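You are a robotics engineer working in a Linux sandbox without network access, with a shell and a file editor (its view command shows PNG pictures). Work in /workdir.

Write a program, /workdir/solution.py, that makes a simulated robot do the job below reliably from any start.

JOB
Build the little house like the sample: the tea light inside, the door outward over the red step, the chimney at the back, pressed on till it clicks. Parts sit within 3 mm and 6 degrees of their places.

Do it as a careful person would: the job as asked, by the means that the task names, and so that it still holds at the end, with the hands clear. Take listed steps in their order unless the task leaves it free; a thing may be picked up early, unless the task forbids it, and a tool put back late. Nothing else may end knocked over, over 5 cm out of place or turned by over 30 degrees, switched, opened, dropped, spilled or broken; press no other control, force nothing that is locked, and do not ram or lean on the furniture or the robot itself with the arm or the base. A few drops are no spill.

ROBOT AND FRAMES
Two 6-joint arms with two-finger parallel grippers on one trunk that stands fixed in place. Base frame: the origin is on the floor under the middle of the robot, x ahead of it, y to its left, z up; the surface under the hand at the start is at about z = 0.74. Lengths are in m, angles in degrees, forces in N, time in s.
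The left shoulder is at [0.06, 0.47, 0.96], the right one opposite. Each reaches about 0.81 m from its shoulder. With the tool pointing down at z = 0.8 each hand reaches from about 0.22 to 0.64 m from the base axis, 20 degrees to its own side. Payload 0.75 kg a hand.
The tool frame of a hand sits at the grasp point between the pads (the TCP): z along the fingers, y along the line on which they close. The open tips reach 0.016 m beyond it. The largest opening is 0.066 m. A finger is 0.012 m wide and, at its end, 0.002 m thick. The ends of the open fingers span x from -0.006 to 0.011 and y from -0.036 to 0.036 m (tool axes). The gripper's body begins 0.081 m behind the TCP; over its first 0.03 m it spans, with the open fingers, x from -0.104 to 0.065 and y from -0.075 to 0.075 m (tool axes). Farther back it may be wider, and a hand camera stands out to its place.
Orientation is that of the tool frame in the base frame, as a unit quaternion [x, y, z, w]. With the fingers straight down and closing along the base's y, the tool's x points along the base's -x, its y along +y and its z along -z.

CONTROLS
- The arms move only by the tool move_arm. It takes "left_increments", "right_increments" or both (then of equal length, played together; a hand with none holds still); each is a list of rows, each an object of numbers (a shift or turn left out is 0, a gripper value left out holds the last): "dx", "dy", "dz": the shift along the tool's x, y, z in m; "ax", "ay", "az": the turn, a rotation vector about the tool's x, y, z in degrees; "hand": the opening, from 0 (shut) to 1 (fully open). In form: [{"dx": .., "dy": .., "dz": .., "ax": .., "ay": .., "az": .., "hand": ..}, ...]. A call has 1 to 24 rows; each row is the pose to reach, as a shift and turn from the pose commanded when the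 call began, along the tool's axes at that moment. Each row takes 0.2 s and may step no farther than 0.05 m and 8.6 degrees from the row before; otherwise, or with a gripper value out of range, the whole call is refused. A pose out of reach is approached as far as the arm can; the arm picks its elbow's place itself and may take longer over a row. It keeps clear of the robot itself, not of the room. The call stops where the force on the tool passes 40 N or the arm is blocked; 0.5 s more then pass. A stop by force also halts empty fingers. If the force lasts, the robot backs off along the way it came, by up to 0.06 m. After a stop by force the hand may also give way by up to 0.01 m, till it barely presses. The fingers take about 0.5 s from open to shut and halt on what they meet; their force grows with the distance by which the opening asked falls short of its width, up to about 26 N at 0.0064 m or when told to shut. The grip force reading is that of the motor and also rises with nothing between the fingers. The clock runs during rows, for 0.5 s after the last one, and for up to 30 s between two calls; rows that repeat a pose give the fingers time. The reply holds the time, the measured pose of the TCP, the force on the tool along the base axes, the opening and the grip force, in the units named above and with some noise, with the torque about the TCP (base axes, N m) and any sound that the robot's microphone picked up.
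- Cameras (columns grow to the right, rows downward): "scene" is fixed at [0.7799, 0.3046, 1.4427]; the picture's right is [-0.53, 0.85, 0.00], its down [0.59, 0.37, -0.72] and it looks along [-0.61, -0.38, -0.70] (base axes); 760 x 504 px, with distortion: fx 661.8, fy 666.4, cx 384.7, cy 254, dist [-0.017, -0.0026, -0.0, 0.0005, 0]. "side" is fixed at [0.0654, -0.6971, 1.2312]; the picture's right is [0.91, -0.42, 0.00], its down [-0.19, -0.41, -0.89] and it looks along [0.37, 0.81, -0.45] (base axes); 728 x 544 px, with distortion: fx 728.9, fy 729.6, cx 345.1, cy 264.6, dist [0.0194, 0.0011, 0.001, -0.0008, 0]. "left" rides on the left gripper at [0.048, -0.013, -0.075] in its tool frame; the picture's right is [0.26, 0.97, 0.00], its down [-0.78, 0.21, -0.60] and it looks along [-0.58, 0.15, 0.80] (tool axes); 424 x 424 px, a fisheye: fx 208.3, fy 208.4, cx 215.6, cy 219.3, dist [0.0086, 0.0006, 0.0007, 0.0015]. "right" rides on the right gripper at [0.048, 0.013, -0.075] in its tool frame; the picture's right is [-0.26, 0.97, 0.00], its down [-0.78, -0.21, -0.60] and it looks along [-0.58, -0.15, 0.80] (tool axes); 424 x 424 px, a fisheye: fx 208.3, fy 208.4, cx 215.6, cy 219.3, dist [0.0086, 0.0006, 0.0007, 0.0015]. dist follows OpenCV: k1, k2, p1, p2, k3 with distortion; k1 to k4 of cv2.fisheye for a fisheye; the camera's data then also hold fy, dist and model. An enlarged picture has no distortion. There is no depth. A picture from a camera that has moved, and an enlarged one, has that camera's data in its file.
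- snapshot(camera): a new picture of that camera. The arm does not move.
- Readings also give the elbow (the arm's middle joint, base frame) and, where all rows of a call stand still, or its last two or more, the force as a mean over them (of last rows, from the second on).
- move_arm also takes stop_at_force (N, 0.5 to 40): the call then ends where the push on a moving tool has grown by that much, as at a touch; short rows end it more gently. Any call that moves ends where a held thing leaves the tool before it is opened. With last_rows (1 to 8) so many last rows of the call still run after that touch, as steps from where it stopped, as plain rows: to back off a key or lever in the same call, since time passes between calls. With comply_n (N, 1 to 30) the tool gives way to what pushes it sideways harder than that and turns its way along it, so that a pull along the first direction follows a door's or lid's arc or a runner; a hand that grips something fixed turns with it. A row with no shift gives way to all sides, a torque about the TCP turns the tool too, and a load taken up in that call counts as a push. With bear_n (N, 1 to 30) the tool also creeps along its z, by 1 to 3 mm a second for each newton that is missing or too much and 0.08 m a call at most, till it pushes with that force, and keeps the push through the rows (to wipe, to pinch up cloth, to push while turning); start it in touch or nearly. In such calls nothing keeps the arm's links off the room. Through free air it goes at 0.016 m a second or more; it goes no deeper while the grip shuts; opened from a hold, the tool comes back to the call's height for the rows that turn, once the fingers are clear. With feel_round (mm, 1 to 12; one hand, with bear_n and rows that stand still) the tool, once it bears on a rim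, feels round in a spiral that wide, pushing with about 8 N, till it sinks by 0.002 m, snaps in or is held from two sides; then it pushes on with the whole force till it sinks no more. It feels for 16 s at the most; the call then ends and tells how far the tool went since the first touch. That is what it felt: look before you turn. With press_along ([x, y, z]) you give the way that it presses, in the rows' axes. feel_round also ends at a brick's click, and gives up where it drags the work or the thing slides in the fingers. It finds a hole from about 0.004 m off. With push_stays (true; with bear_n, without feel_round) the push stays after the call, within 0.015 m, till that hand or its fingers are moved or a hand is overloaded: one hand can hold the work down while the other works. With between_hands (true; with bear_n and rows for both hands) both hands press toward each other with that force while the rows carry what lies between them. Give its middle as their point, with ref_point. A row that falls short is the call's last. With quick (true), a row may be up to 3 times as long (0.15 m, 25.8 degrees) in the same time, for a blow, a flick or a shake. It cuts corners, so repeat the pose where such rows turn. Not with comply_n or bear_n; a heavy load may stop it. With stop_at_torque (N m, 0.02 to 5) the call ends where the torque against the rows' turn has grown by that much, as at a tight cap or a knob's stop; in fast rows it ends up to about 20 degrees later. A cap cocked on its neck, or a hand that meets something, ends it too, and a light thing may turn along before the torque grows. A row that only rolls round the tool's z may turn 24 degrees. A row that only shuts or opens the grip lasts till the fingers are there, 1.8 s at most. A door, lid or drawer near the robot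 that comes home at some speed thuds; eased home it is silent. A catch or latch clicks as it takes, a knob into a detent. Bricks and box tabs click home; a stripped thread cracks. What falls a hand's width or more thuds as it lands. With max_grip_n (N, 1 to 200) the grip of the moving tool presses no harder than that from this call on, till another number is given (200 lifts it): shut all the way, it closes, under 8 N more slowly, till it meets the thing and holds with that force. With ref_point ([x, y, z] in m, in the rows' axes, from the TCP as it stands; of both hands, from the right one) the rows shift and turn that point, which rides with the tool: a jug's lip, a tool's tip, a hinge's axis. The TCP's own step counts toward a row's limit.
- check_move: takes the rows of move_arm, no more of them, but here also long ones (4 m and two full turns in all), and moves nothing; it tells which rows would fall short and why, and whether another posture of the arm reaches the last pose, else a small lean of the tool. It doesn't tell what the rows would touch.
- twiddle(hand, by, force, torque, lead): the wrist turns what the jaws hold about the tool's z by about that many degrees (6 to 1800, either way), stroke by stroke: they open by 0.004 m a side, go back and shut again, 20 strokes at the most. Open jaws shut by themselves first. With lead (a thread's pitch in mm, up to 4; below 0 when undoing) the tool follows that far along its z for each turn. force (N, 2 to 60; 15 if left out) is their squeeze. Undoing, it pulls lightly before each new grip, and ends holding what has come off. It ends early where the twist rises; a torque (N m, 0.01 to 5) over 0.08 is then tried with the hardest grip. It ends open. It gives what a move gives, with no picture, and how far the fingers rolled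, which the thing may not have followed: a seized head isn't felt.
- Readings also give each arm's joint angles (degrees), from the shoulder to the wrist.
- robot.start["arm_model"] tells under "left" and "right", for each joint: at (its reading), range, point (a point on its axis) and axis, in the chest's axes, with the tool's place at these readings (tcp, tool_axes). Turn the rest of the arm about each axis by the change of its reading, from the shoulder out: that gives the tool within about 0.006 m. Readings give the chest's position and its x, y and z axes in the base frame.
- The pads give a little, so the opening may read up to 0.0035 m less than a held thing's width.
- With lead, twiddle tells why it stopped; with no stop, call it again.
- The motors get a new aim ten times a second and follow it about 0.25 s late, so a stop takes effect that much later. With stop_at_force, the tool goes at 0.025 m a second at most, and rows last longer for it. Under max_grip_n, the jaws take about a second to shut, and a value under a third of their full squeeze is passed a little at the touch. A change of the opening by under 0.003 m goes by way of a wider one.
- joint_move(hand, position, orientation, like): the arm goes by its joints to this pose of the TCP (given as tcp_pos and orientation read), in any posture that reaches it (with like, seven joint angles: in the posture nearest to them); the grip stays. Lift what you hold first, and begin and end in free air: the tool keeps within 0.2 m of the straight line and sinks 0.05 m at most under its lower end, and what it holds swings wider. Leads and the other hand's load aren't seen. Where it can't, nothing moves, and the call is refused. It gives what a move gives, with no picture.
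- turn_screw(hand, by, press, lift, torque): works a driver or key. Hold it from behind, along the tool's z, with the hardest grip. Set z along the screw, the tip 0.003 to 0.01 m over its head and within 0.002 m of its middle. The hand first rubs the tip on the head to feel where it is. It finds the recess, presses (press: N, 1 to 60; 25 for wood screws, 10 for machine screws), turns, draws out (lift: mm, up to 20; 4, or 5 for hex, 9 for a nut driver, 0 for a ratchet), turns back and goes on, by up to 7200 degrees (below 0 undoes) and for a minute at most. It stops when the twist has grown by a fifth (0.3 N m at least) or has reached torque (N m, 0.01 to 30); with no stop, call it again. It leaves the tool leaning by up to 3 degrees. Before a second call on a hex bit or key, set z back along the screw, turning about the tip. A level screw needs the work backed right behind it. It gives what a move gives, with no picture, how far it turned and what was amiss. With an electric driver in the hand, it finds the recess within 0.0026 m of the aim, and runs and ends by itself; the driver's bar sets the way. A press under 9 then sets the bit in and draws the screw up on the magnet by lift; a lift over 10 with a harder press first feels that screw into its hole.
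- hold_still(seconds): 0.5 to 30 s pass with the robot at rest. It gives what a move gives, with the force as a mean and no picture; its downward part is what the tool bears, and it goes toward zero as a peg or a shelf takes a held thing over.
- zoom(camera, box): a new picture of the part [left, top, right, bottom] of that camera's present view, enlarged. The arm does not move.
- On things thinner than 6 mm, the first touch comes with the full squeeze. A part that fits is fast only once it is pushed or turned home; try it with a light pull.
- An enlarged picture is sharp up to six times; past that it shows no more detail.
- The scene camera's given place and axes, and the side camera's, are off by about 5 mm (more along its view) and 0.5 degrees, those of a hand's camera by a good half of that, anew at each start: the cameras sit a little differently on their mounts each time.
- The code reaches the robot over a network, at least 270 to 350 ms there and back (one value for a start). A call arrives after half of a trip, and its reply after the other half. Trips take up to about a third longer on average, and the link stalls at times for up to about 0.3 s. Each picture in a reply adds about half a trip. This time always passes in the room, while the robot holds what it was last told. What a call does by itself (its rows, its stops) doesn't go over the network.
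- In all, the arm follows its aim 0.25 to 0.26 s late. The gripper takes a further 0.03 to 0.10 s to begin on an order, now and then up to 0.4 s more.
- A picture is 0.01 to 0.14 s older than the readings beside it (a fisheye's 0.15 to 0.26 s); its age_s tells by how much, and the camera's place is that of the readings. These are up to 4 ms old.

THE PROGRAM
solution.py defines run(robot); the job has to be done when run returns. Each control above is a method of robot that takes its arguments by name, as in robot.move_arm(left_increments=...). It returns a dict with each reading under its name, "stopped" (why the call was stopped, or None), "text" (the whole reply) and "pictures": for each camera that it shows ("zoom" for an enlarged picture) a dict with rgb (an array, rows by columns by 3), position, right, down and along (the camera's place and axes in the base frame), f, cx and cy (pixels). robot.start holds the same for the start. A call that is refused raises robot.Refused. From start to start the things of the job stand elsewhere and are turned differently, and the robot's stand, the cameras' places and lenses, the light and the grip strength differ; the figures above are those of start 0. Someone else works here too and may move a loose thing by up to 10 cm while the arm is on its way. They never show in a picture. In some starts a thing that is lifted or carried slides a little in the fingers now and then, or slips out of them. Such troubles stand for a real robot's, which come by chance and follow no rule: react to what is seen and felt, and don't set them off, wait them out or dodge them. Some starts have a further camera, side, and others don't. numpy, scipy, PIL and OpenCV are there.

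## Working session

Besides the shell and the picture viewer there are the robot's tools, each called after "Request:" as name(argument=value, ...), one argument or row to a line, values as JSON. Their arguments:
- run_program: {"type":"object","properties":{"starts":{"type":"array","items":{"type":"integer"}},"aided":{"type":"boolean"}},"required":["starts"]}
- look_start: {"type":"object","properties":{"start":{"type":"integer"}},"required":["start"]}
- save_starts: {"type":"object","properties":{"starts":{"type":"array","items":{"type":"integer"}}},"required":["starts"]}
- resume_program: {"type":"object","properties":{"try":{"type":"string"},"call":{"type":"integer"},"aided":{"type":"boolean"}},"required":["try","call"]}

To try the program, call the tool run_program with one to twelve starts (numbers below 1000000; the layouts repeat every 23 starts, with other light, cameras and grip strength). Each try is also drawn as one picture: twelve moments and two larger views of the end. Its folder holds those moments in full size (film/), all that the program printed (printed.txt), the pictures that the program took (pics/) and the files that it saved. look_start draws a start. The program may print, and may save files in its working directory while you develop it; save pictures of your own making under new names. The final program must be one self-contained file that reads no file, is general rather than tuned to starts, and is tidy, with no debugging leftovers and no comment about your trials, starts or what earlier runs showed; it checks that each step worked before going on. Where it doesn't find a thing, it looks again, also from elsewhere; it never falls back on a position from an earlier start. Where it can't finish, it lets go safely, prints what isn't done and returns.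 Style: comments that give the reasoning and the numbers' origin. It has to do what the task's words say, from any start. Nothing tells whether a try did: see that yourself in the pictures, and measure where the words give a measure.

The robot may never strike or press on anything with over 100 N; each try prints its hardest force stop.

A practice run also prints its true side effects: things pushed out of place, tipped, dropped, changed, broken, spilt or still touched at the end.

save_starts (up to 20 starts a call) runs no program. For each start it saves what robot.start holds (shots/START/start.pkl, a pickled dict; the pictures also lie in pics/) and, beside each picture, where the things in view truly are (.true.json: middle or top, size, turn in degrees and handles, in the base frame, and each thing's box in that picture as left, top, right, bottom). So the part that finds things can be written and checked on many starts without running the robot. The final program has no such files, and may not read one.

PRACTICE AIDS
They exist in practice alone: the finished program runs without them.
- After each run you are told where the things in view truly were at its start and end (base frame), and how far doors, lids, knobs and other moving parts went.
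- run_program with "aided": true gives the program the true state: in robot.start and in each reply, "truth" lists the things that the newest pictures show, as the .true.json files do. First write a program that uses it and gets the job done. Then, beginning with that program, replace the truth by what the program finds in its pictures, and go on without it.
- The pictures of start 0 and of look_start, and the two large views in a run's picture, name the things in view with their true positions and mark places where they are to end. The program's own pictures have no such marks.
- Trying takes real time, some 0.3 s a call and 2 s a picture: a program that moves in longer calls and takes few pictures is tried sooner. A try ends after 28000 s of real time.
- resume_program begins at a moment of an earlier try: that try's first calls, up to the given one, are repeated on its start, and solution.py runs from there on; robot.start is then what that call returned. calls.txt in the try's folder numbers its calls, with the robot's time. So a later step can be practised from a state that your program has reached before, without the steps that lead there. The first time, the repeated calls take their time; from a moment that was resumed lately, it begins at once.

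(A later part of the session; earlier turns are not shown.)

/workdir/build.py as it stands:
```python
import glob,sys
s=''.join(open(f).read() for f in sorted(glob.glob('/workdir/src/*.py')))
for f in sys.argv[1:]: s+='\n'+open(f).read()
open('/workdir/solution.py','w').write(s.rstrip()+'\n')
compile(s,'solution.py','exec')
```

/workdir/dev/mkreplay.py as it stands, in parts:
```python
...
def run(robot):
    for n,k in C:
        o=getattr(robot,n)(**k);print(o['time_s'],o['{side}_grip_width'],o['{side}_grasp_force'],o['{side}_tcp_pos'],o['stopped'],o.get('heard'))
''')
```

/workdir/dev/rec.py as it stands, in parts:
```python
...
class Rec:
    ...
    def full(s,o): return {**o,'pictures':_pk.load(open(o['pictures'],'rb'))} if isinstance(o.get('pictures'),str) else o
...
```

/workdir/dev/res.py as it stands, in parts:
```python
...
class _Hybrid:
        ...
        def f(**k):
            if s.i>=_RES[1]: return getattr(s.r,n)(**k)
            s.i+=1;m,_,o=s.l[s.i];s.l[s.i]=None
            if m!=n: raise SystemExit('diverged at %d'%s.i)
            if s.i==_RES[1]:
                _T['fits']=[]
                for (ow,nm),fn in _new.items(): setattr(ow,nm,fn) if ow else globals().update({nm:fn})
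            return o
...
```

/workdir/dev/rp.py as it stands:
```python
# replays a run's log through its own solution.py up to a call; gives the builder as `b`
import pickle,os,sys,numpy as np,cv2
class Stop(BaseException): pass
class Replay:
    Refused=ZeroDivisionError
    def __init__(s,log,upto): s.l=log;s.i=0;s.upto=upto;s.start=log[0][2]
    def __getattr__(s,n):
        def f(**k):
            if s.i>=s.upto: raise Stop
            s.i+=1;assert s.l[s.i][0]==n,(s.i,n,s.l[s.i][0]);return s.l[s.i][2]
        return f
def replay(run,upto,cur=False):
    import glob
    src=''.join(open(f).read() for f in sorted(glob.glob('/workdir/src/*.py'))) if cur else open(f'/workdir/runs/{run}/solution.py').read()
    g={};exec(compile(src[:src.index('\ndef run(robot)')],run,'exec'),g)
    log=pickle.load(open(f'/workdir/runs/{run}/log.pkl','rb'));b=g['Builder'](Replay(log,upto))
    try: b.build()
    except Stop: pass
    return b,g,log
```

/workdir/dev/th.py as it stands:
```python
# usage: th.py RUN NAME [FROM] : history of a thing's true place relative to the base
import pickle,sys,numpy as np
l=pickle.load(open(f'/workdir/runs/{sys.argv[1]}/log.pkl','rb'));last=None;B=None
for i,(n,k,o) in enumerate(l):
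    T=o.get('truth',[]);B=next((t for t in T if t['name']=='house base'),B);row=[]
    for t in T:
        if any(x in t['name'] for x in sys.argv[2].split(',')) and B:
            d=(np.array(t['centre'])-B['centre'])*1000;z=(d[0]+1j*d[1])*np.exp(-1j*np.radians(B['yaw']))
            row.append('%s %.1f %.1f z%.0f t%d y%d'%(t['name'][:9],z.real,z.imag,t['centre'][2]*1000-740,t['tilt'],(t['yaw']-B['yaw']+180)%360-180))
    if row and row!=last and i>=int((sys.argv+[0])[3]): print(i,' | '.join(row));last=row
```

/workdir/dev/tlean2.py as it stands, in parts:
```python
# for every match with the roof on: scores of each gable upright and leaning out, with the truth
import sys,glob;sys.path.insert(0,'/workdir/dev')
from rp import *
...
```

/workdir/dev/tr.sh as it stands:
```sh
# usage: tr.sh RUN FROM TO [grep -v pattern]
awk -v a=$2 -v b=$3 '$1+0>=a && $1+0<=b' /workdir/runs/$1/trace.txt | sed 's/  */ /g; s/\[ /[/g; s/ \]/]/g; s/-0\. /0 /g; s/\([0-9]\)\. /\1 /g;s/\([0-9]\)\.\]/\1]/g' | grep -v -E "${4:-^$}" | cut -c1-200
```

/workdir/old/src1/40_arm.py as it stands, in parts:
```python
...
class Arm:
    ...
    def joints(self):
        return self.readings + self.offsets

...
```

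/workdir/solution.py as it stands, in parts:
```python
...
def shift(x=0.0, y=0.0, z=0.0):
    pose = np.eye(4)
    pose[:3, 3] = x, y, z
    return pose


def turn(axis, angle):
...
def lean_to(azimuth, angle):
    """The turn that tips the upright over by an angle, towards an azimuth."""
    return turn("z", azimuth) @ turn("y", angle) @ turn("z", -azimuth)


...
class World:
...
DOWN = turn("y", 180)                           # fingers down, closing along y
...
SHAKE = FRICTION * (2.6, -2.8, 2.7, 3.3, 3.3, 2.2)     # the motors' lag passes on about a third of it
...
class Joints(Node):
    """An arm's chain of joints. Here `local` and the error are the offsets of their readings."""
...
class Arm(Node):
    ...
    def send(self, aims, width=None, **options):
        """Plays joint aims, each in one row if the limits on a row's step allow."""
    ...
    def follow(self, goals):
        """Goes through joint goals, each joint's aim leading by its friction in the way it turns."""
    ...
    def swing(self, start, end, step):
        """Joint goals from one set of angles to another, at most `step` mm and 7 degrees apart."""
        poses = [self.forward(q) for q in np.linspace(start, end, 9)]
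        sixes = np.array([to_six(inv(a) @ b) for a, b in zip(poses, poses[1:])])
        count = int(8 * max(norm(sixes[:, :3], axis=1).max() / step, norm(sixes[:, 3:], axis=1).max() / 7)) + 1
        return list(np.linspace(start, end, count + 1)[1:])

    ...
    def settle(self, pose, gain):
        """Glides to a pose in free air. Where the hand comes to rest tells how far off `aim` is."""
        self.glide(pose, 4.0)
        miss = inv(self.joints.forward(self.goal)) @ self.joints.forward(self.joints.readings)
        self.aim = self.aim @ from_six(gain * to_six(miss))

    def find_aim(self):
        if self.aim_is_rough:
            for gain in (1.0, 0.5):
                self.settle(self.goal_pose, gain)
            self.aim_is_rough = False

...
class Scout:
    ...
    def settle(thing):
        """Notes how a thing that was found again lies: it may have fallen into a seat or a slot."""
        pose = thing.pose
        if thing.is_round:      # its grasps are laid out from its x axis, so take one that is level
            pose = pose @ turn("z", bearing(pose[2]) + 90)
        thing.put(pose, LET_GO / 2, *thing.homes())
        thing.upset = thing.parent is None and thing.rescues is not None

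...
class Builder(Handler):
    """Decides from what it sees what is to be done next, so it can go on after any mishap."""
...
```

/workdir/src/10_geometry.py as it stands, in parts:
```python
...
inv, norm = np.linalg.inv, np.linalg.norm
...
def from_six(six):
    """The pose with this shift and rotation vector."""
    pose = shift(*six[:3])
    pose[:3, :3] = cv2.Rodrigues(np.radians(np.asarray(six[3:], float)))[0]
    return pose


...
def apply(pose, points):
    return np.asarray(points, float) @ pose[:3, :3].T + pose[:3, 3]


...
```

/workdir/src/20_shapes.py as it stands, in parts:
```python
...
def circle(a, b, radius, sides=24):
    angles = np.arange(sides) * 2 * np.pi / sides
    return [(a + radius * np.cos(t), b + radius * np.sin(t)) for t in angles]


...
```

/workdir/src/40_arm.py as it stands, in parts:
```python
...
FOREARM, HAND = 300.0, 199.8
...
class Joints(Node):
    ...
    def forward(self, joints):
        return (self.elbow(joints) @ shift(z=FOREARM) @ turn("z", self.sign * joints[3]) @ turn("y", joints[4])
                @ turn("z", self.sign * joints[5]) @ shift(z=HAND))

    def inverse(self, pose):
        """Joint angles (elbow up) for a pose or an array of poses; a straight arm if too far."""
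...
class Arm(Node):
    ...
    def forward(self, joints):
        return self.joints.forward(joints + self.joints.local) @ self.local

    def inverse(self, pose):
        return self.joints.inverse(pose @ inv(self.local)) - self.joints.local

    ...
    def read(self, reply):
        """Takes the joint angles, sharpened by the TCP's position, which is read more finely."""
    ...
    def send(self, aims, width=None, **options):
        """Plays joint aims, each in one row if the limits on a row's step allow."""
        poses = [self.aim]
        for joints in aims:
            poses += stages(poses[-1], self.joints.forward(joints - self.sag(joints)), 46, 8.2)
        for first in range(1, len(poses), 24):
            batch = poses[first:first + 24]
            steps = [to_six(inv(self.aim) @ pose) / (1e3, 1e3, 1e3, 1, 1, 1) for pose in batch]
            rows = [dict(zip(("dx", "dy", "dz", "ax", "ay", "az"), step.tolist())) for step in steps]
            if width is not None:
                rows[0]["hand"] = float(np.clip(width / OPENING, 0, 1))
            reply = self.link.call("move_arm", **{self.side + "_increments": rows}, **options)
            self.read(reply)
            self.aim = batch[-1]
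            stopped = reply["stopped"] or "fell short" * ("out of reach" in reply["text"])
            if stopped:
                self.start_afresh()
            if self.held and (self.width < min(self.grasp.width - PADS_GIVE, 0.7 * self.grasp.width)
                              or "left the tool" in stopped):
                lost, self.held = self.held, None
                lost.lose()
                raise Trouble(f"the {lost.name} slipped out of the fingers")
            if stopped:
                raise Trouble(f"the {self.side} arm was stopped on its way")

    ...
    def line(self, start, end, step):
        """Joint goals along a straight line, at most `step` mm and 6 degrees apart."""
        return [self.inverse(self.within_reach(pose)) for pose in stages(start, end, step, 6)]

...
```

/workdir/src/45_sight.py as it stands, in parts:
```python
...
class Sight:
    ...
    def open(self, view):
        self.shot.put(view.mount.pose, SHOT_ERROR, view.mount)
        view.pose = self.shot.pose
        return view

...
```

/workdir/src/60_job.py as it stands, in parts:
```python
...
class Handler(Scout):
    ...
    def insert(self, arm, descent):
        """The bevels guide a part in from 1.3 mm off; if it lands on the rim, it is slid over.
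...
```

```bash
cd /workdir && sh dev/tr.sh 029_start115 384 700 "see|glide" | cut -c1-130; sh dev/tr.sh 029_start115 385 386;  sh dev/tr.sh 029_start115 478 545 "see scene|[A-Z]{4}" | cut -c1-120;  python3 dev/th.py 029_start115 roof 485 | head -32
```

```text
 384 936 MEASURE_HOUSE
 389 947 => [0.5 0.1 0.3 -0.1 0.1 -0.2] [0.2 0 0 0.4 0 -0] [-0.1 -0.3 0.3 0 -0.1 0.1] [-0.1 0.3 0.1 6.3 0 -0.3] [0.3 -0.4 0.3 -0.1
 389 947 PICK left roof G(lean 20 hd -90 tip [0 0 52] w13)
 389 947 TAKE left roof G(lean 20 hd -90 tip [0 0 52] w13)
 403 983 DELIVER left P( [315 0 740])
 403 983 PUT left P( [315 0 740])
 414 1010 RELEASE left 
 419 1018 => roof [6.1 139.2 -77.1 0.4 -0.2 -68.3]
 420 1018 ADVANCE door gable
 420 1018 PICK left door gable G(lean 25 hd -180 tip [0 0 74] w6)
 420 1018 TAKE left door gable G(lean 25 hd -180 tip [0 0 74] w6)
 438 1069 DELIVER left P(base [484 18 766])
 438 1069 PUT left P(base [484 18 766])
 454 1109 RELEASE left base
 459 1120 => door gable [-0.3 -0.1 -0.1 0.2 -0.1 -0.2]
 460 1120 MEASURE_HOUSE
 468 1133 => [0.5 0.1 0.3 -0.1 0.1 -0.3] [-0.5 0.2 0 0.1 0 0] [-0.6 -0.4 0.3 -0.1 0 0] [-0.3 0 0 0.3 0 -0.1] [0.3 -0.2 0.2 -0.2 -0
 468 1133 ADVANCE roof
 468 1133 PICK left roof G(lean 20 hd -90 tip [0 0 52] w13)
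 468 1133 TAKE left roof G(lean 20 hd -90 tip [0 0 52] w13)
 484 1174 DELIVER left P(base [453 14 818])
 484 1174 PUT left P(base [453 14 818])
 495 1206 TROUBLE something is in the way of the left hand
 495 1206 RECOVER
 499 1218 RESUME left 
 499 1218 DELIVER left P(base [453 15 818])
 499 1218 PUT left P(base [453 15 818])
 532 1308 TROUBLE the roof does not go in
 532 1308 RECOVER
 534 1313 RESUME left 
 534 1313 DELIVER left P( [320 -70 740])
 534 1313 PUT left P( [320 -70 740])
 548 1347 RELEASE left 
 553 1355 => roof [-65.2 142 -77 0.4 0 -67.6]
 554 1355 MEASURE_HOUSE
 562 1369 => [0.5 0.1 0.3 -0.1 0.1 -0.3] [0.1 0.2 0 0.3 0 -0.3] [-0.5 -0.3 0.3 -0.1 0 -0.1] [0.4 0.2 0 0.4 0 -0.5] [-0.2 -0.2 0.2 
 562 1369 ADVANCE roof
 562 1369 PICK left roof G(lean 20 hd -90 tip [0 0 52] w13)
 562 1369 TAKE left roof G(lean 20 hd -90 tip [0 0 52] w13)
 580 1417 DELIVER left P(base [452 14 818])
 580 1417 PUT left P(base [452 14 818])
 593 1450 RELEASE left base
 598 1458 => roof [0.2 0.8 -0.4 0.1 0.1 -0.2]
 599 1458 MEASURE_HOUSE
 607 1475 => [0.5 0.1 0.3 -0.1 0.1 -0.3] [0.1 0.3 0 0.1 0 -0.6] [-0.6 -0.2 0.3 -0.1 0 -0.3] [0.2 0.2 0 0.1 0 -0.1] [-0.2 -0.3 0.2 
 607 1475 LEAVE
 385 936 see scene base+ 0.86/926 | door gable 0.73/35 | door gable 0.59/35 | door gable 0.94/34 | door gable 0.34/31 | door gable 0.90/33 
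 478 1157 see left roof+ 0.90/353 [-0.3 -0.4 0.5 0 0 -0.1] 
 479 1161 glide [0.4 0.3 0.6] push 0 w 26.0 z 63.7
 480 1166 glide [-0.3 -1.2 0.2] push 0 w 26.0 z 52.4
 482 1174 glide [-0.9 0.7 -1.5] push 0 w 13.4 z 20.2
 483 1174 see left roof+ 0.88/298 [0 -0.2 0.1 -0.1 0 0.1] 
 484 1174 PUT left P(base [453 14 818])
 487 1186 glide [-1.4 1.9 -1.9] push 0 w 13.4 z 98.3
 488 1189 glide [-0.1 0.7 -1.9] push 0 w 13.4 z 98.3
 489 1189 see left* sample+ 0.88/376 | window gable 0.70/40 | window gable 0.56/37 | window gable 0.30/83 | window gable
 493 1199 glide [1.3 -0.3 -5.6] push 0 w 13.4 z 85.0
 494 1202 glide [0.6 0.1 6] push 0 w 13.4 z 85.0
 495 1206 glide [1.5 -1.7 7.2] push 0 w 13.4 z 85.0
 496 1211 glide [-1.3 1.3 -5.2] push 0 w 13.4 z 105.0
 497 1214 glide [0.2 -0.7 -7.5] push 0 w 13.4 z 105.1
 498 1218 glide [-0.9 -1.5 5.9] push 0 w 13.4 z 105.1
 499 1218 PUT left P(base [453 15 818])
 500 1218 see left base+ 0.87/138 | window gable 0.68/55 | window gable 0.27/56 | window gable 0.16/114 | window gable 0
 503 1226 glide [0 3.3 2.1] push 0 w 13.4 z 85.0
 504 1230 glide [1.5 -1.6 8.9] push 0 w 13.4 z 85.0
 505 1233 glide [-0.8 -0.2 -1.9] push 0 w 13.4 z 85.0
 506 1233 see left base+ 0.86/125 | window gable 0.66/43 | window gable 0.34/37 | window gable 0.27/44 | window gable 0.
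 508 1241 glide [-1.3 0.5 1] push 0.3 w 13.4 z 78.0
 509 1245 glide [0.3 -0.4 3] push 0 w 13.4 z 85.0
 510 1248 glide [0.3 -1 1.8] push 0 w 13.4 z 85.0
 511 1248 see left base+ 0.86/127 | window gable 0.64/46 | window gable 0.38/43 | window gable 0.26/63 | window gable 0.
 513 1256 glide [0.3 -0.9 4.3] push 0.3 w 13.4 z 78.0
 514 1260 glide [-1.9 1.1 -6.4] push 0 w 13.4 z 85.0
 515 1264 glide [-0.3 -0.6 1] push 0 w 13.4 z 85.0
 516 1264 see left base+ 0.86/129 | window gable 0.65/41 | window gable 0.36/40 | window gable 0.22/60 | window gable 0.
 519 1272 glide [1.3 -0.9 3.7] push 0.3 w 13.4 z 78.0
 520 1276 glide [1 0.9 -0.5] push 0 w 13.4 z 85.0
 521 1280 glide [-0.3 1.2 0.2] push 0 w 13.4 z 85.0
 522 1280 see left base+ 0.86/123 | window gable 0.69/47 | window gable 0.35/42 | window gable 0.25/63 | window gable 0.
 525 1289 glide [0.6 -2.5 4.5] push 0.3 w 13.4 z 78.0
 526 1292 glide [-0.2 -1.3 4.7] push 0 w 13.4 z 85.0
 527 1296 glide [0.8 -2.5 2.2] push 0 w 13.4 z 85.0
 528 1299 glide [-0.2 -0.7 2.1] push 0 w 13.4 z 85.0
 529 1299 see left base+ 0.87/126 | window gable 0.66/45 | window gable 0.37/43 | window gable 0.26/70 | window gable 0.
 532 1308 glide [1.7 0 -0.2] push 0.3 w 13.4 z 78.0
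 533 1313 glide [0.7 1.9 -4.4] push 0 w 13.4 z 98.0
 534 1313 PUT left P( [320 -70 740])
 537 1321 see left* sample+ 0.81/412 [-0.8 -1.5 2.2 0.2 -0.3 -0.1] 
 538 1321 see left roof+ 0.90/304 [0 0.3 0.1 0.3 0.1 0.1] 
 541 1329 glide [-1.7 2 -1.6] push 0 w 13.4 z 7.0
 542 1332 glide [1.8 0.4 -0.5] push 0 w 13.4 z 7.0
 543 1336 glide [1.3 -0.9 0.7] push 0 w 13.4 z 7.0
 544 1339 glide [2 0.7 0.3] push 0 w 13.4 z 7.0
 545 1339 see left roof+ 0.90/303 [0.1 0 -0.1 0 0 0] 
485 house roo 1.1 0.9 z165 t1 y1
486 house roo 3.1 0.6 z119 t1 y1
487 house roo 2.1 0.7 z128 t1 y1
488 house roo 0.0 -0.0 z128 t1 y0
489 house roo 0.0 -0.0 z129 t1 y0
492 house roo 2.9 -1.4 z123 t0 y1
493 house roo 0.7 -2.1 z116 t0 y1
494 house roo 1.9 -1.2 z127 t1 y1
495 house roo -0.2 -2.0 z128 t1 y1
496 house roo 2.1 0.7 z136 t1 y1
497 house roo 0.9 -1.1 z133 t0 y1
498 house roo 0.1 1.0 z147 t1 y1
500 house roo 1.1 0.9 z147 t1 y1
502 house roo 2.2 1.7 z123 t0 y0
503 house roo 3.1 0.6 z125 t0 y0
504 house roo -1.1 -0.9 z132 t1 y1
505 house roo 0.2 2.0 z121 t0 y0
508 house roo 1.2 1.9 z117 t0 y1
509 house roo 0.0 -0.0 z126 t0 y1
510 house roo -0.9 1.1 z125 t0 y0
511 house roo -0.9 1.1 z124 t0 y0
513 house roo -1.0 0.1 z120 t0 y1
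514 house roo 1.2 1.9 z116 t0 y0
515 house roo 0.1 1.0 z124 t0 y0
518 house roo -1.1 -0.9 z120 t0 y0
519 house roo -0.1 -1.0 z120 t0 y0
520 house roo 0.9 -1.1 z122 t0 y1
521 house roo 1.1 0.9 z123 t0 y0
523 house roo 1.0 -0.1 z123 t0 y0
524 house roo -3.1 -0.6 z121 t1 y0
525 house roo -2.0 0.2 z120 t0 y1
526 house roo -0.9 1.1 z127 t0 y1
```

```bash
cd /workdir && cat > dev/scat.py <<'E'
# consecutive settling glides: change of command against change of reading, per joint
import sys,glob;sys.path.insert(0,'/workdir/dev')
from rp import *
out=[]
for d in sorted(glob.glob('/workdir/runs/02[5-9]*')):
    run=d.split('/')[-1]
    b,g,log=replay(run,0,True);globals().update({k:v for k,v in g.items() if not k.startswith('__')})
    for i in range(2,len(log)):
        n,k,o=log[i]
        if n!='move_arm': continue
        side=[x for x in k if 'incr' in x][0].split('_')[0];arm=b.arms[side=='right'];rows=k[side+'_increments']
        if len(rows)!=13: continue
        j=i-1
        while j and log[j][0]!='move_arm': j-=1
        if side+'_increments' not in log[j][1]: continue
        six=np.array([[r[a] for a in('dx','dy','dz','ax','ay','az')] for r in rows])*(1e3,1e3,1e3,1,1,1)
        if not (np.diff(np.sign(np.diff(six[:,0])))!=0).all(): continue
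        arm.read(log[j][2]);q0=arm.joints.readings.copy();arm.read(o);q1=arm.joints.readings.copy()
        dc=arm.joints.inverse(arm.joints.forward(q0)@from_six(six[-1]))-q0
        prevglide=len(log[j][1][side+'_increments'])==13
        span=norm(apply(arm.joints.forward(q0),(0,0,-HAND))-arm.joints.shoulder)
        out.append((run,side,i,prevglide,span,o[side+'_grasp_force'],o['time_s']-log[i-1][2].get('time_s',0),q0,q1-q0,dc,(arm.joints.forward(q1)-arm.joints.forward(q0+dc))[:3,3]))
pickle.dump(out,open('/workdir/dev/scat.pkl','wb'))
E
python3 dev/scat.py && python3 - <<'E'
import pickle,numpy as np
np.set_printoptions(precision=2,suppress=True,linewidth=200)
D=[d for d in pickle.load(open('/workdir/dev/scat.pkl','rb')) if d[3]]
print(len(D))
e=np.array([d[8]-d[9] for d in D]);sp=np.array([d[4] for d in D]);z=np.array([d[10] for d in D])
for lo,hi in((0,400),(400,450),(450,500),(500,550),(550,580),(580,610)):
    m=(sp>=lo)&(sp<hi);print(lo,m.sum(),e[m].std(0),z[m].std(0))
keys=sorted({d[:2] for d in D});r=[]
for k in keys:
    m=np.array([d[:2]==k for d in D])
    if m.sum()>12: r.append((z[m][:,2].std(),k,m.sum(),e[m].std(0),sp[m].mean()))
r.sort(key=lambda x:x[0])
for x in r[:4]+r[len(r)//2-1:len(r)//2+1]+r[-6:]: print('%.1f'%x[0],*x[1:])
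E
```

```text
1080
0 164 [0.16 0.16 0.2  0.21 0.19 0.27] [0.94 0.9  0.94]
400 92 [0.08 0.16 0.24 0.21 0.26 0.22] [1.06 1.17 1.17]
450 146 [0.1  0.18 0.3  0.22 0.28 0.23] [1.25 1.26 1.73]
500 217 [0.07 0.2  0.34 0.15 0.3  0.18] [1.07 1.13 2.12]
550 323 [0.08 0.25 0.57 0.14 0.41 0.21] [1.17 1.2  3.38]
580 138 [0.06 0.28 0.68 0.13 0.45 0.22] [1.03 1.24 4.13]
1.2 ('025_start84', 'right') 13 [0.04 0.12 0.11 0.2  0.2  0.12] 514.960400481161
1.3 ('027_start103', 'right') 13 [0.08 0.15 0.28 0.05 0.29 0.19] 490.9774010333149
1.4 ('027_start106', 'left') 13 [0.14 0.2  0.43 0.08 0.36 0.21] 470.57081110682196
1.5 ('025_start93', 'right') 21 [0.07 0.14 0.36 0.24 0.24 0.23] 466.1377430221531
2.3 ('028_start120', 'right') 15 [0.07 0.21 0.35 0.12 0.28 0.14] 527.4632971179766
2.4 ('028_start115', 'right') 20 [0.12 0.25 0.43 0.29 0.28 0.26] 515.2089171426676
3.5 ('028_start115', 'left') 19 [0.1  0.23 0.55 0.1  0.4  0.2 ] 521.9294507638015
3.7 ('025_start80', 'left') 15 [0.09 0.23 0.5  0.14 0.46 0.21] 494.9269273849541
3.8 ('025_start78', 'right') 21 [0.11 0.25 0.5  0.13 0.46 0.22] 550.9446303173006
3.8 ('029_start115', 'left') 45 [0.08 0.24 0.63 0.15 0.46 0.23] 536.6041463726099
4.1 ('028_start105', 'left') 19 [0.05 0.22 0.62 0.16 0.37 0.16] 522.1514421715633
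4.8 ('026_start94', 'right') 28 [0.08 0.4  0.69 0.2  0.36 0.26] 545.4732036178233
```

```bash
cd /workdir && python3 - <<'E'
import pickle,numpy as np,cv2
np.set_printoptions(precision=2,suppress=True,linewidth=200)
D=[d for d in pickle.load(open('/workdir/dev/scat.pkl','rb')) if d[3]]
sp=np.array([d[4] for d in D]);dr=np.array([d[8] for d in D]);dc=np.array([d[9] for d in D]);T=np.array([d[6] for d in D]);q=np.array([d[7] for d in D]);e=dr-dc
m=sp>550
print(np.corrcoef(e[m].T)[[1,2,4]][:,[1,2,4]])
def plot(x,y,xr,yr,t):
    im=np.full((330,330,3),255,np.uint8);f=lambda v,r:(v-r[0])/(r[1]-r[0])*330
    cv2.line(im,(0,165),(330,165),(200,200,200));cv2.line(im,(165,0),(165,330),(200,200,200))
    for a,b in zip(f(x,xr),330-f(y,yr)): cv2.circle(im,(int(a),int(b)),1,(160,0,0),-1)
    cv2.putText(im,t,(5,15),0,.45,(0,0,200));cv2.rectangle(im,(0,0),(329,329),0);return im
ims=[plot(dc[m,1],dr[m,1],(-1.5,1.5),(-1.5,1.5),'shoulder dc,dr far'),plot(dc[m,2],dr[m,2],(-1.5,1.5),(-1.5,1.5),'elbow dc,dr far'),plot(dc[m,4],dr[m,4],(-1.5,1.5),(-1.5,1.5),'wrist'),
plot(q[:,1]+q[:,2],e[:,2],(60,160),(-1.5,1.5),'forearm angle 60..160, e'),plot(q[:,2],e[:,2],(10,130),(-1.5,1.5),'elbow 10..130, e'),plot(T[m],e[m,2],(3,4.5),(-1.5,1.5),'duration')]
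cv2.imwrite('dev/m.png',np.vstack([np.hstack(ims[:3]),np.hstack(ims[3:])]))
E
```

```text
[[ 1.   -0.26  0.01]
 [-0.26  1.   -0.82]
 [ 0.01 -0.82  1.  ]]
```

View /workdir/dev/m.png

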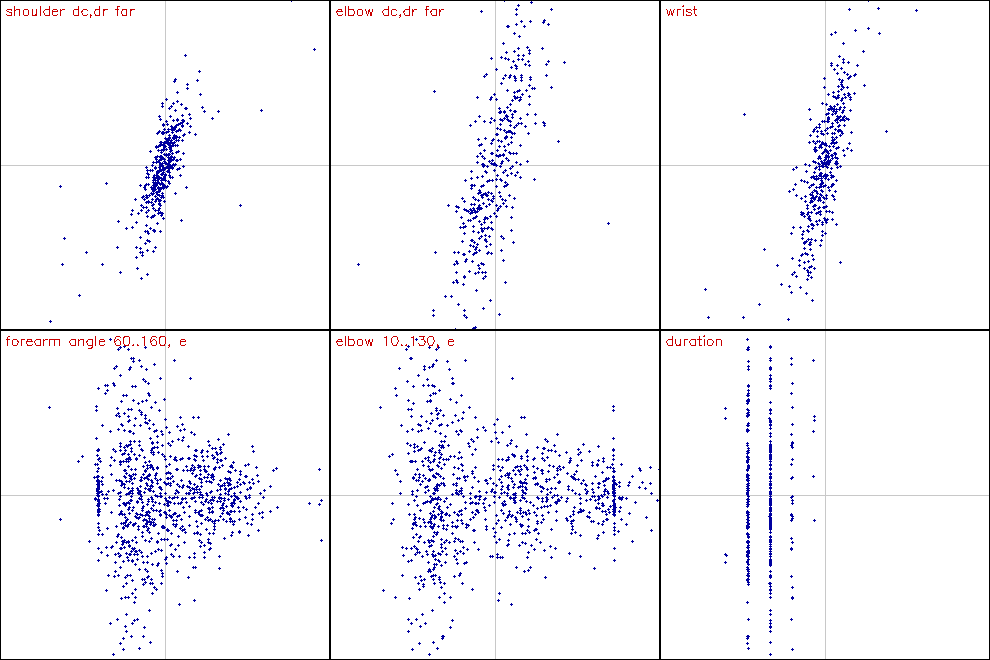

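```bash
cd /workdir && cp -r src old/src_v9 && cat > dev/xs.py <<'E'
import pickle
V={'cur':(1,1,11,.35),'none':(0,0,3,0),'sh1.35':(1.35,1,11,.35),'sh1.7':(1.7,1,11,.35),'el.7':(1,.7,11,.35),'el1.4':(1,1.4,11,.35),'both1.4':(1.4,1.4,11,.35),'to.6':(1,1,11,.6),'to.1':(1,1,11,.1),'same':(-1,1,11,.35)}
def run(robot):
    b=Builder(robot);arm=b.arms[0];out={}
    pose=shift(450,15,900)@lean_to(130,20)@turn('z',-40)@DOWN
    arm.follow(arm.swing(arm.goal,arm.inverse(pose),20));arm.find_aim()
    for g in(.5,.3,.3,.2): arm.settle(pose,g)
    print(norm(apply(pose,(0,0,-HAND))-arm.joints.shoulder).round(),arm.goal.round())
    for name,(s,e,n,lo) in V.items():
        R=[];sh=SHAKE*(1,s,e,1,1,1)*bool(s)
        for k in range(14):
            arm.send([arm.goal+sh*(-1)**i*size for i,size in enumerate([1,*np.linspace(1,lo,n),0])])
            R.append(np.r_[arm.joints.readings-arm.goal,(arm.pose-arm.goal_pose)[:3,3]])
        R=out[name]=np.array(R);print(name,R.std(0)[[0,1,2,4]].round(2),R.std(0)[6:].round(1),R.mean(0)[6:].round(1))
    pickle.dump(out,open('xs.pkl','wb'))
E
python3 build.py dev/xs.py; grep -n "def lean_to" -A4 src/10*.py; python3 - <<'E'
exec(open('/workdir/solution.py').read())
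pose=shift(450,15,900)@lean_to(130,20)@turn('z',-40)@DOWN
j=Joints(World(),'left');print(norm(apply(pose,(0,0,-HAND))-j.shoulder),j.inverse(pose))
E
```

```text
38:def lean_to(azimuth, angle):
39-    """The turn that tips the upright over by an angle, towards an azimuth."""
40-    return turn("z", azimuth) @ turn("y", angle) @ turn("z", -azimuth)
41-
42-
546.0919767805705 [49.32131586 39.84669301 62.55342141  0.27491133 57.60147583  9.21494234]
```

```bash
cd /workdir && sed -i 's/shift(450,15,900)/shift(470,-15,900)/' dev/xs.py && python3 build.py dev/xs.py
```

```text
(no output)
```

Request:
run_program(
  starts=[115,94],
  aided=true,
)

```text
start 115: the program ran to its end; ended at 511 s after 147 calls; force stops 0; side effects: none; picture: runs/030_start115/film.png
truly, at the start (base frame, m): house base middle [0.469, -0.101, 0.754], turned 99.0 degrees; battery tea light middle [0.388, 0.056, 0.758], turned -8.0 degrees; door gable middle [0.429, 0.167, 0.801], turned 29.0 degrees; window gable middle [0.391, 0.233, 0.801], turned 29.0 degrees; side wall middle [0.41, 0.2, 0.782], turned 29.0 degrees; side wall middle [0.447, 0.134, 0.782], turned 29.0 degrees; house roof middle [0.323, -0.121, 0.777], turned -86.0 degrees; chimney middle [0.363, -0.01, 0.752], turned -73.0 degrees; finished house middle [0.425, -0.259, 0.823], turned -92.0 degrees; sample card middle [0.299, -0.265, 0.752], turned -90.0 degrees; parts holder middle [0.419, 0.183, 0.748], turned -61.0 degrees; staff middle [0.425, -0.487, 0.817], turned -90.0 degrees; blue rag middle [0.589, 0.266, 0.743], its own corners [[0.507, 0.336, 0.743], [0.519, 0.189, 0.743], [0.665, 0.197, 0.746], [0.654, 0.344, 0.743]], 100% lying open
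truly, at the end (base frame, m): house base middle [0.469, -0.101, 0.754], turned 99.0 degrees; battery tea light middle [0.388, 0.056, 0.758], turned -8.0 degrees; door gable middle [0.429, 0.167, 0.801], turned 29.0 degrees; window gable middle [0.391, 0.233, 0.801], turned 29.0 degrees; side wall middle [0.41, 0.2, 0.782], turned 29.0 degrees; side wall middle [0.447, 0.134, 0.782], turned 29.0 degrees; house roof middle [0.323, -0.121, 0.777], turned -86.0 degrees; chimney middle [0.363, -0.01, 0.752], turned -73.0 degrees; parts holder middle [0.419, 0.183, 0.748], turned -61.0 degrees; finished house middle [0.425, -0.259, 0.823], turned -92.0 degrees; sample card middle [0.299, -0.265, 0.752], turned -90.0 degrees; blue rag middle [0.589, 0.266, 0.743], its own corners [[0.507, 0.336, 0.743], [0.519, 0.189, 0.743], [0.665, 0.197, 0.746], [0.654, 0.344, 0.743]], 100% lying open; staff middle [0.425, -0.487, 0.817], turned -90.0 degrees; narrow foam brush middle [0.863, 0.072, 0.745], turned -4.0 degrees; pine shelf block middle [0.762, 0.275, 0.749], turned -94.0 degrees; medium foam brush middle [0.868, 0.121, 0.745], turned 2.0 degrees
581.0 [50. 50. 44.  0. 66. 10.]
cur [0.06 0.36 0.18 0.21] [0.5 0.8 3.7] [ 0.1 -0.4 -0.8]
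none [0.01 0.04 0.06 0.04] [0.1 0.  0.1] [ 0.  -0.2  0.9]
sh1.35 [0.07 0.25 0.46 0.32] [0.9 0.9 2.1] [-0.3 -0.4  0.3]
sh1.7 [0.11 0.22 0.52 0.33] [1.2 1.1 2.4] [ 0.1 -0.7  0.9]
el.7 [0.07 0.32 0.55 0.3 ] [1.  1.  3.5] [ 0.  -0.4 -2.2]
el1.4 [0.07 0.28 0.46 0.28] [0.7 1.  2.7] [ 0.3 -0.2  0.3]
both1.4 [0.06 0.3  0.57 0.43] [0.6 0.9 3.6] [ 0.2 -0.1 -0.6]
to.6 [0.06 0.24 0.44 0.31] [0.9 0.7 3.2] [ 0.3 -0.5 -0.2]
to.1 [0.04 0.23 0.4  0.22] [0.6 0.8 2.8] [ 0.1 -0.4 -0.6]
same [0.09 0.45 0.7  0.38] [0.9 1.6 4.4] [-0.2 -0.1 -1.9]

start 94: the program ran to its end; ended at 511 s after 147 calls; force stops 0; side effects: none; picture: runs/030_start94/film.png
truly, at the start (base frame, m): house base middle [0.573, -0.121, 0.754], turned 37.0 degrees; battery tea light middle [0.391, -0.101, 0.758], turned 87.0 degrees; door gable middle [0.493, 0.085, 0.801], turned -18.0 degrees; window gable middle [0.517, 0.158, 0.801], turned -18.0 degrees; side wall middle [0.505, 0.122, 0.782], turned -18.0 degrees; side wall middle [0.481, 0.049, 0.782], turned -18.0 degrees; house roof middle [0.423, -0.2, 0.777], turned -96.0 degrees; chimney middle [0.415, -0.051, 0.752], turned 65.0 degrees; parts holder middle [0.499, 0.103, 0.748], turned -108.0 degrees; sample card middle [0.399, -0.365, 0.752], turned -90.0 degrees; finished house middle [0.523, -0.408, 0.823], turned -74.0 degrees; blue rag middle [0.689, 0.166, 0.743], its own corners [[0.607, 0.236, 0.743], [0.619, 0.089, 0.743], [0.765, 0.097, 0.746], [0.754, 0.244, 0.743]], 100% lying open
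truly, at the end (base frame, m): house base middle [0.573, -0.121, 0.754], turned 37.0 degrees; battery tea light middle [0.391, -0.101, 0.758], turned 87.0 degrees; door gable middle [0.493, 0.085, 0.801], turned -18.0 degrees; window gable middle [0.517, 0.158, 0.801], turned -18.0 degrees; side wall middle [0.505, 0.122, 0.782], turned -18.0 degrees; side wall middle [0.481, 0.049, 0.782], turned -18.0 degrees; house roof middle [0.423, -0.2, 0.777], turned -96.0 degrees; chimney middle [0.415, -0.051, 0.752], turned 65.0 degrees; parts holder middle [0.499, 0.103, 0.748], turned -108.0 degrees; blue rag middle [0.689, 0.166, 0.743], its own corners [[0.607, 0.236, 0.743], [0.619, 0.089, 0.743], [0.765, 0.097, 0.746], [0.754, 0.244, 0.743]], 100% lying open; sample card middle [0.399, -0.365, 0.752], turned -90.0 degrees; finished house middle [0.523, -0.408, 0.823], turned -74.0 degrees
581.0 [50. 50. 44.  0. 66. 10.]
cur [0.06 0.3  0.36 0.27] [0.8 0.8 2.9] [ 0.9 -0.3 -0. ]
none [0.04 0.05 0.09 0.05] [0.4 0.2 0.1] [ 0.7  0.1 -0.4]
sh1.35 [0.06 0.3  0.59 0.26] [0.9 1.1 3.1] [ 0.4 -0.5  0. ]
sh1.7 [0.05 0.46 0.63 0.34] [1.3 0.9 3.3] [ 0.6  0.2 -0.6]
el.7 [0.05 0.2  0.46 0.37] [0.6 1.  3.2] [ 0.1 -0.7 -1.1]
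el1.4 [0.09 0.25 0.4  0.28] [0.9 0.8 2.9] [ 0.1 -0.4 -0.1]
both1.4 [0.1  0.34 0.8  0.51] [1.1 1.2 2.7] [ 0.1 -0.4 -0.5]
to.6 [0.08 0.27 0.67 0.4 ] [0.6 1.2 2.3] [ 1.   0.2 -0.7]
to.1 [0.09 0.23 0.54 0.41] [0.9 0.9 2.7] [-0.2 -0.2  0. ]
same [0.09 0.35 0.74 0.48] [1.3 1.  5. ] [ 0.3 -0.5 -0.7]
```

```bash
cd /workdir && python3 - <<'E'
import pickle,numpy as np
np.set_printoptions(precision=2,suppress=True,linewidth=200)
for r in('115','94'):
    o=pickle.load(open(f'runs/030_start{r}/xs.pkl','rb'))
    for k in('cur','none','sh1.35'):
        print(k);print(o[k][:,[1,2,4]].T)
    A=np.vstack([o[k]-o[k].mean(0) for k in o if k!='none']);print('lag1',[np.corrcoef(A[1:,i],A[:-1,i])[0,1].round(2) for i in range(6)]);print(np.corrcoef(A[:,[1,2,4]].T))
E
head -c 1500 dev/study.py
```

```text
cur
[[ 0.35  0.5  -0.26  0.09  0.04  0.66  0.76 -0.22  0.64 -0.08  0.35  0.87  0.04  0.08]
 [-0.28 -0.69 -0.08 -0.48 -0.59 -0.05 -0.5  -0.39 -0.39 -0.19 -0.58 -0.5  -0.29 -0.32]
 [ 0.05  0.02  0.45  0.23  0.24 -0.13  0.42  0.32  0.04  0.24  0.75  0.22  0.14  0.29]]
none
[[ 0.07  0.04  0.04  0.04  0.04  0.02  0.   -0.   -0.03 -0.04 -0.04 -0.04 -0.01 -0.02]
 [-0.3  -0.24 -0.24 -0.23 -0.23 -0.19 -0.16 -0.16 -0.1  -0.1  -0.1  -0.11 -0.17 -0.18]
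 [ 0.22  0.19  0.19  0.2   0.2   0.15  0.14  0.15  0.11  0.11  0.12  0.11  0.13  0.14]]
sh1.35
[[ 0.04  0.61  0.07  0.15  0.34  0.04 -0.04  0.27 -0.01  0.44 -0.35 -0.14 -0.03  0.46]
 [-0.49 -1.4  -0.56 -0.31 -0.33  0.   -0.41 -0.88  0.4  -0.31 -0.12  0.33  0.14 -0.51]
 [ 0.24  0.65  0.75  0.02  0.    0.23  0.2   0.74  0.01  0.12  0.5  -0.45  0.25  0.51]]
lag1 [np.float64(0.32), np.float64(-0.1), np.float64(-0.09), np.float64(0.08), np.float64(-0.1), np.float64(0.07)]
[[ 1.   -0.44  0.16]
 [-0.44  1.   -0.8 ]
 [ 0.16 -0.8   1.  ]]
cur
[[ 0.21  0.34  0.02  0.43  0.57  0.26 -0.52  0.46  0.03 -0.33  0.33  0.18  0.45  0.11]
 [-0.42 -0.36 -0.17 -0.43 -0.79  0.39  0.4  -0.27 -0.3  -0.39 -0.62 -0.96 -0.41 -0.16]
 [ 0.33 -0.13 -0.23 -0.1   0.23 -0.19 -0.29  0.05 -0.26  0.22  0.21  0.65  0.22 -0.11]]
none
[[ 0.08  0.07  0.04  0.06  0.06  0.02  0.02 -0.01 -0.02 -0.02 -0.06 -0.06 -0.07 -0.06]
 [-0.06 -0.05  0.02  0.    0.01  0.1   0.1   0.14  0.14  0.14  0.2   0.2   0.2   0.19]
 [-0.15 -0.13 -0.16 -0.18 -0.17 -0.26 -0.26 -0.26 -0.25 -0.25 -0.27 -0.27 -0.26 -0.27]]
sh1.35
[[-0.17 -0.02 -0.03  0.12  0.78 -0.18  0.43  0.25  0.13 -0.52  0.37  0.06  0.28  0.08]
 [ 0.41 -0.18 -0.66 -0.47 -1.07 -0.3  -1.17 -0.58 -0.01  0.63 -0.39  0.69  0.71 -0.4 ]
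 [-0.46 -0.17  0.26  0.07  0.34  0.34  0.36 -0.05 -0.17 -0.26  0.12 -0.29 -0.28 -0.09]]
lag1 [np.float64(0.08), np.float64(-0.13), np.float64(-0.04), np.float64(-0.24), np.float64(0.01), np.float64(0.19)]
[[ 1.   -0.55  0.37]
 [-0.55  1.   -0.86]
 [ 0.37 -0.86  1.  ]]
__name__='x';exec(open('/workdir/dev/lay.py').read())
TM=float(sys.argv[1]);SPAN=float(sys.argv[2])
S=[np.array([60,470,960.]),np.array([60,-470,960.])]
def wr(z,dirs):  # wrist points in body frame, cost
    o=[];c=[]
    for d in dirs:
        for t in np.arange(0,TM+1,5):
            o.append(np.array([0,0,z])+212*np.array([np.sin(np.radians(t))*np.cos(np.radians(d)),np.sin(np.radians(t))*np.sin(np.radians(d)),np.cos(np.radians(t))]));c.append(t)
    return np.array(o),np.array(c)
def ok(T,w,s):
    q=np.einsum('...ji,...j->...i',T[...,:3,:3],s-20*UP-T[...,:3,3])
    return (q**2).sum(-1)[...,None]-2*q@w.T+(w**2).sum(1)<SPAN**2
def need(src,tg,w,c):
    best=np.full(len(tg[0]),999.)
    for s in S:
        a=ok(src,w,s)
        for t in tg: best=np.minimum(best,np.where(ok(t,w,s)&a,c,999).min(-1))
    return best
def rim(t):
    c=np.array(t['centre'])*1000;s=np.array(t['size'])*1000;T=shift(*c)@turn('z',t['yaw'])
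    if t['name'] in('chimney','battery tea light'): return apply(T,[(*p,0) for p in circle(0,0,s[0]/2,8)])[:,:2]
    u=np.linspace(-.5,.5,9);return apply(T,[(a*s[0],b*s[1],0) for a in u for b in u if max(abs(a),abs(b))>.49])[:,:2]
for n in range(23):
    L=layout(n);B=truth_bodies(L);g=lambda k:[b for b in B if b.name==k]
    base=g('house base')[0].pose;card=[t for t in L if t['name']=='sample card'][0];edge=card['centre'][0]*1000-100
    b0=np.array([*base[:2,3],yaw_of(base)])
    D=np.array([(x,y,a) for x in range(-240,61,10) for y in range(-150,251,10) for a 
```

```bash
cd /workdir && cat > dev/xs.py <<'E'
import pickle
def wave(hi,lo,n,rep=1): return [*np.repeat([(-1)**i*s for i,s in enumerate(np.linspace(hi,lo,n))],rep),0]
V={'cur':wave(1.05,.35,12),'c.8':wave(.8,.8,12),'c.65':wave(.65,.65,12),'c.5':wave(.5,.5,12),'f.75':wave(.75,.45,12),'s2 .7':wave(.7,.3,8,2),'s2 .55':wave(.55,.3,8,2),'s3 .5':wave(.5,.27,6,3),'s2c.4':wave(.4,.4,8,2),'no':[0,0]}
def run(robot):
    b=Builder(robot);arm=b.arms[0];out={}
    pose=shift(470,-15,900)@lean_to(130,20)@turn('z',-40)@DOWN
    arm.follow(arm.swing(arm.goal,arm.inverse(pose),20));arm.find_aim()
    for g in(.5,.3,.3,.2): arm.settle(pose,g)
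    for name,w in V.items():
        R=[]
        for k in range(16):
            arm.send([arm.inverse(shift(z=15*(-1)**k)@pose)]*4+[arm.goal]+[arm.goal+SHAKE*s for s in w])
            R.append(np.r_[arm.joints.readings-arm.goal,(arm.pose-arm.goal_pose)[:3,3]])
        R=out[name]=np.array(R);h=(R[::2].mean(0)-R[1::2].mean(0))/2
        print(name,'std',R.std(0)[[1,2,4]].round(2),R.std(0)[6:].round(1),'hyst',h[[1,2]].round(2),h[8].round(1))
    pickle.dump(out,open('xs.pkl','wb'))
E
python3 build.py dev/xs.py
```

```text
(no output)
```

Request:
run_program(
  starts=[115,94],
  aided=true,
)

```text
start 115: the program ran to its end; ended at 762 s after 167 calls; force stops 0; side effects: none; picture: runs/031_start115/film.png
truly, at the start (base frame, m): house base middle [0.469, -0.101, 0.754], turned 99.0 degrees; battery tea light middle [0.388, 0.056, 0.758], turned -8.0 degrees; door gable middle [0.429, 0.167, 0.801], turned 29.0 degrees; window gable middle [0.391, 0.233, 0.801], turned 29.0 degrees; side wall middle [0.41, 0.2, 0.782], turned 29.0 degrees; side wall middle [0.447, 0.134, 0.782], turned 29.0 degrees; house roof middle [0.323, -0.121, 0.777], turned -86.0 degrees; chimney middle [0.363, -0.01, 0.752], turned -73.0 degrees; finished house middle [0.425, -0.259, 0.823], turned -92.0 degrees; sample card middle [0.299, -0.265, 0.752], turned -90.0 degrees; parts holder middle [0.419, 0.183, 0.748], turned -61.0 degrees; staff middle [0.425, -0.487, 0.817], turned -90.0 degrees; blue rag middle [0.589, 0.266, 0.743], its own corners [[0.507, 0.336, 0.743], [0.519, 0.189, 0.743], [0.665, 0.197, 0.746], [0.654, 0.344, 0.743]], 100% lying open
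truly, at the end (base frame, m): house base middle [0.469, -0.101, 0.754], turned 99.0 degrees; battery tea light middle [0.388, 0.056, 0.758], turned -8.0 degrees; door gable middle [0.429, 0.167, 0.801], turned 29.0 degrees; window gable middle [0.391, 0.233, 0.801], turned 29.0 degrees; side wall middle [0.41, 0.2, 0.782], turned 29.0 degrees; side wall middle [0.447, 0.134, 0.782], turned 29.0 degrees; house roof middle [0.323, -0.121, 0.777], turned -86.0 degrees; chimney middle [0.363, -0.01, 0.752], turned -73.0 degrees; parts holder middle [0.419, 0.183, 0.748], turned -61.0 degrees; finished house middle [0.425, -0.259, 0.823], turned -92.0 degrees; sample card middle [0.299, -0.265, 0.752], turned -90.0 degrees; blue rag middle [0.589, 0.266, 0.743], its own corners [[0.507, 0.336, 0.743], [0.519, 0.189, 0.743], [0.665, 0.197, 0.746], [0.654, 0.344, 0.743]], 100% lying open; staff middle [0.425, -0.487, 0.817], turned -90.0 degrees; narrow foam brush middle [0.863, 0.072, 0.745], turned -4.0 degrees; pine shelf block middle [0.762, 0.275, 0.749], turned -94.0 degrees
cur std [0.22 0.44 0.34] [0.8 0.7 2.8] hyst [-0.07  0.1 ] 0.3
c.8 std [0.3  0.96 0.59] [1.1 1.2 3.1] hyst [0.01 0.08] -0.5
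c.65 std [0.2  0.61 0.3 ] [0.9 1.  2.6] hyst [ 0.07 -0.  ] -0.7
c.5 std [0.2  0.48 0.32] [0.7 0.6 2.4] hyst [0.02 0.16] -1.1
f.75 std [0.28 0.49 0.25] [0.7 0.9 3. ] hyst [-0.05  0.22] -0.7
s2 .7 std [0.22 0.34 0.35] [0.7 0.9 1.9] hyst [-0.08  0.08] 0.4
s2 .55 std [0.22 0.42 0.22] [0.9 0.8 2.9] hyst [-0.09 -0.  ] 1.0
s3 .5 std [0.25 0.36 0.23] [1.  0.5 2.5] hyst [-0.07  0.02] 0.7
s2c.4 std [0.18 0.47 0.3 ] [0.7 0.9 2.7] hyst [ 0.02 -0.03] 0.0
no std [0.07 0.74 0.3 ] [1.2 1.4 4.3] hyst [ 0.   -0.47] 2.8

start 94: the program ran to its end; ended at 762 s after 167 calls; force stops 0; side effects: none; picture: runs/031_start94/film.png
truly, at the start (base frame, m): house base middle [0.573, -0.121, 0.754], turned 37.0 degrees; battery tea light middle [0.391, -0.101, 0.758], turned 87.0 degrees; door gable middle [0.493, 0.085, 0.801], turned -18.0 degrees; window gable middle [0.517, 0.158, 0.801], turned -18.0 degrees; side wall middle [0.505, 0.122, 0.782], turned -18.0 degrees; side wall middle [0.481, 0.049, 0.782], turned -18.0 degrees; house roof middle [0.423, -0.2, 0.777], turned -96.0 degrees; chimney middle [0.415, -0.051, 0.752], turned 65.0 degrees; parts holder middle [0.499, 0.103, 0.748], turned -108.0 degrees; sample card middle [0.399, -0.365, 0.752], turned -90.0 degrees; finished house middle [0.523, -0.408, 0.823], turned -74.0 degrees; blue rag middle [0.689, 0.166, 0.743], its own corners [[0.607, 0.236, 0.743], [0.619, 0.089, 0.743], [0.765, 0.097, 0.746], [0.754, 0.244, 0.743]], 100% lying open
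truly, at the end (base frame, m): house base middle [0.573, -0.121, 0.754], turned 37.0 degrees; battery tea light middle [0.391, -0.101, 0.758], turned 87.0 degrees; door gable middle [0.493, 0.085, 0.801], turned -18.0 degrees; window gable middle [0.517, 0.158, 0.801], turned -18.0 degrees; side wall middle [0.505, 0.122, 0.782], turned -18.0 degrees; side wall middle [0.481, 0.049, 0.782], turned -18.0 degrees; house roof middle [0.423, -0.2, 0.777], turned -96.0 degrees; chimney middle [0.415, -0.051, 0.752], turned 65.0 degrees; parts holder middle [0.499, 0.103, 0.748], turned -108.0 degrees; blue rag middle [0.689, 0.166, 0.743], its own corners [[0.607, 0.236, 0.743], [0.619, 0.089, 0.743], [0.765, 0.097, 0.746], [0.754, 0.244, 0.743]], 100% lying open; sample card middle [0.399, -0.365, 0.752], turned -90.0 degrees; finished house middle [0.523, -0.408, 0.823], turned -74.0 degrees
cur std [0.28 0.54 0.4 ] [0.9 0.7 2.9] hyst [-0.09  0.06] 0.6
c.8 std [0.26 0.63 0.43] [0.7 1.  2.9] hyst [-0.08  0.26] -0.6
c.65 std [0.23 0.55 0.36] [0.9 0.9 2.6] hyst [ 0.03 -0.06] -0.0
c.5 std [0.08 0.45 0.33] [0.5 0.7 2.3] hyst [-0.01 -0.03] 0.3
f.75 std [0.17 0.43 0.34] [0.8 0.4 2.6] hyst [-0.06  0.02] 0.5
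s2 .7 std [0.31 0.55 0.34] [1.  1.  2.8] hyst [ 0.11 -0.06] -0.7
s2 .55 std [0.19 0.43 0.31] [1.  0.8 2.7] hyst [-0.04  0.05] 0.2
s3 .5 std [0.29 0.48 0.21] [0.6 1.2 2.2] hyst [ 0.11 -0.2 ] 0.1
s2c.4 std [0.2  0.49 0.34] [0.9 0.7 2. ] hyst [0.03 0.02] -0.5
no std [0.07 0.69 0.27] [1.1 1.3 4.3] hyst [-0.   -0.45] 2.7
```

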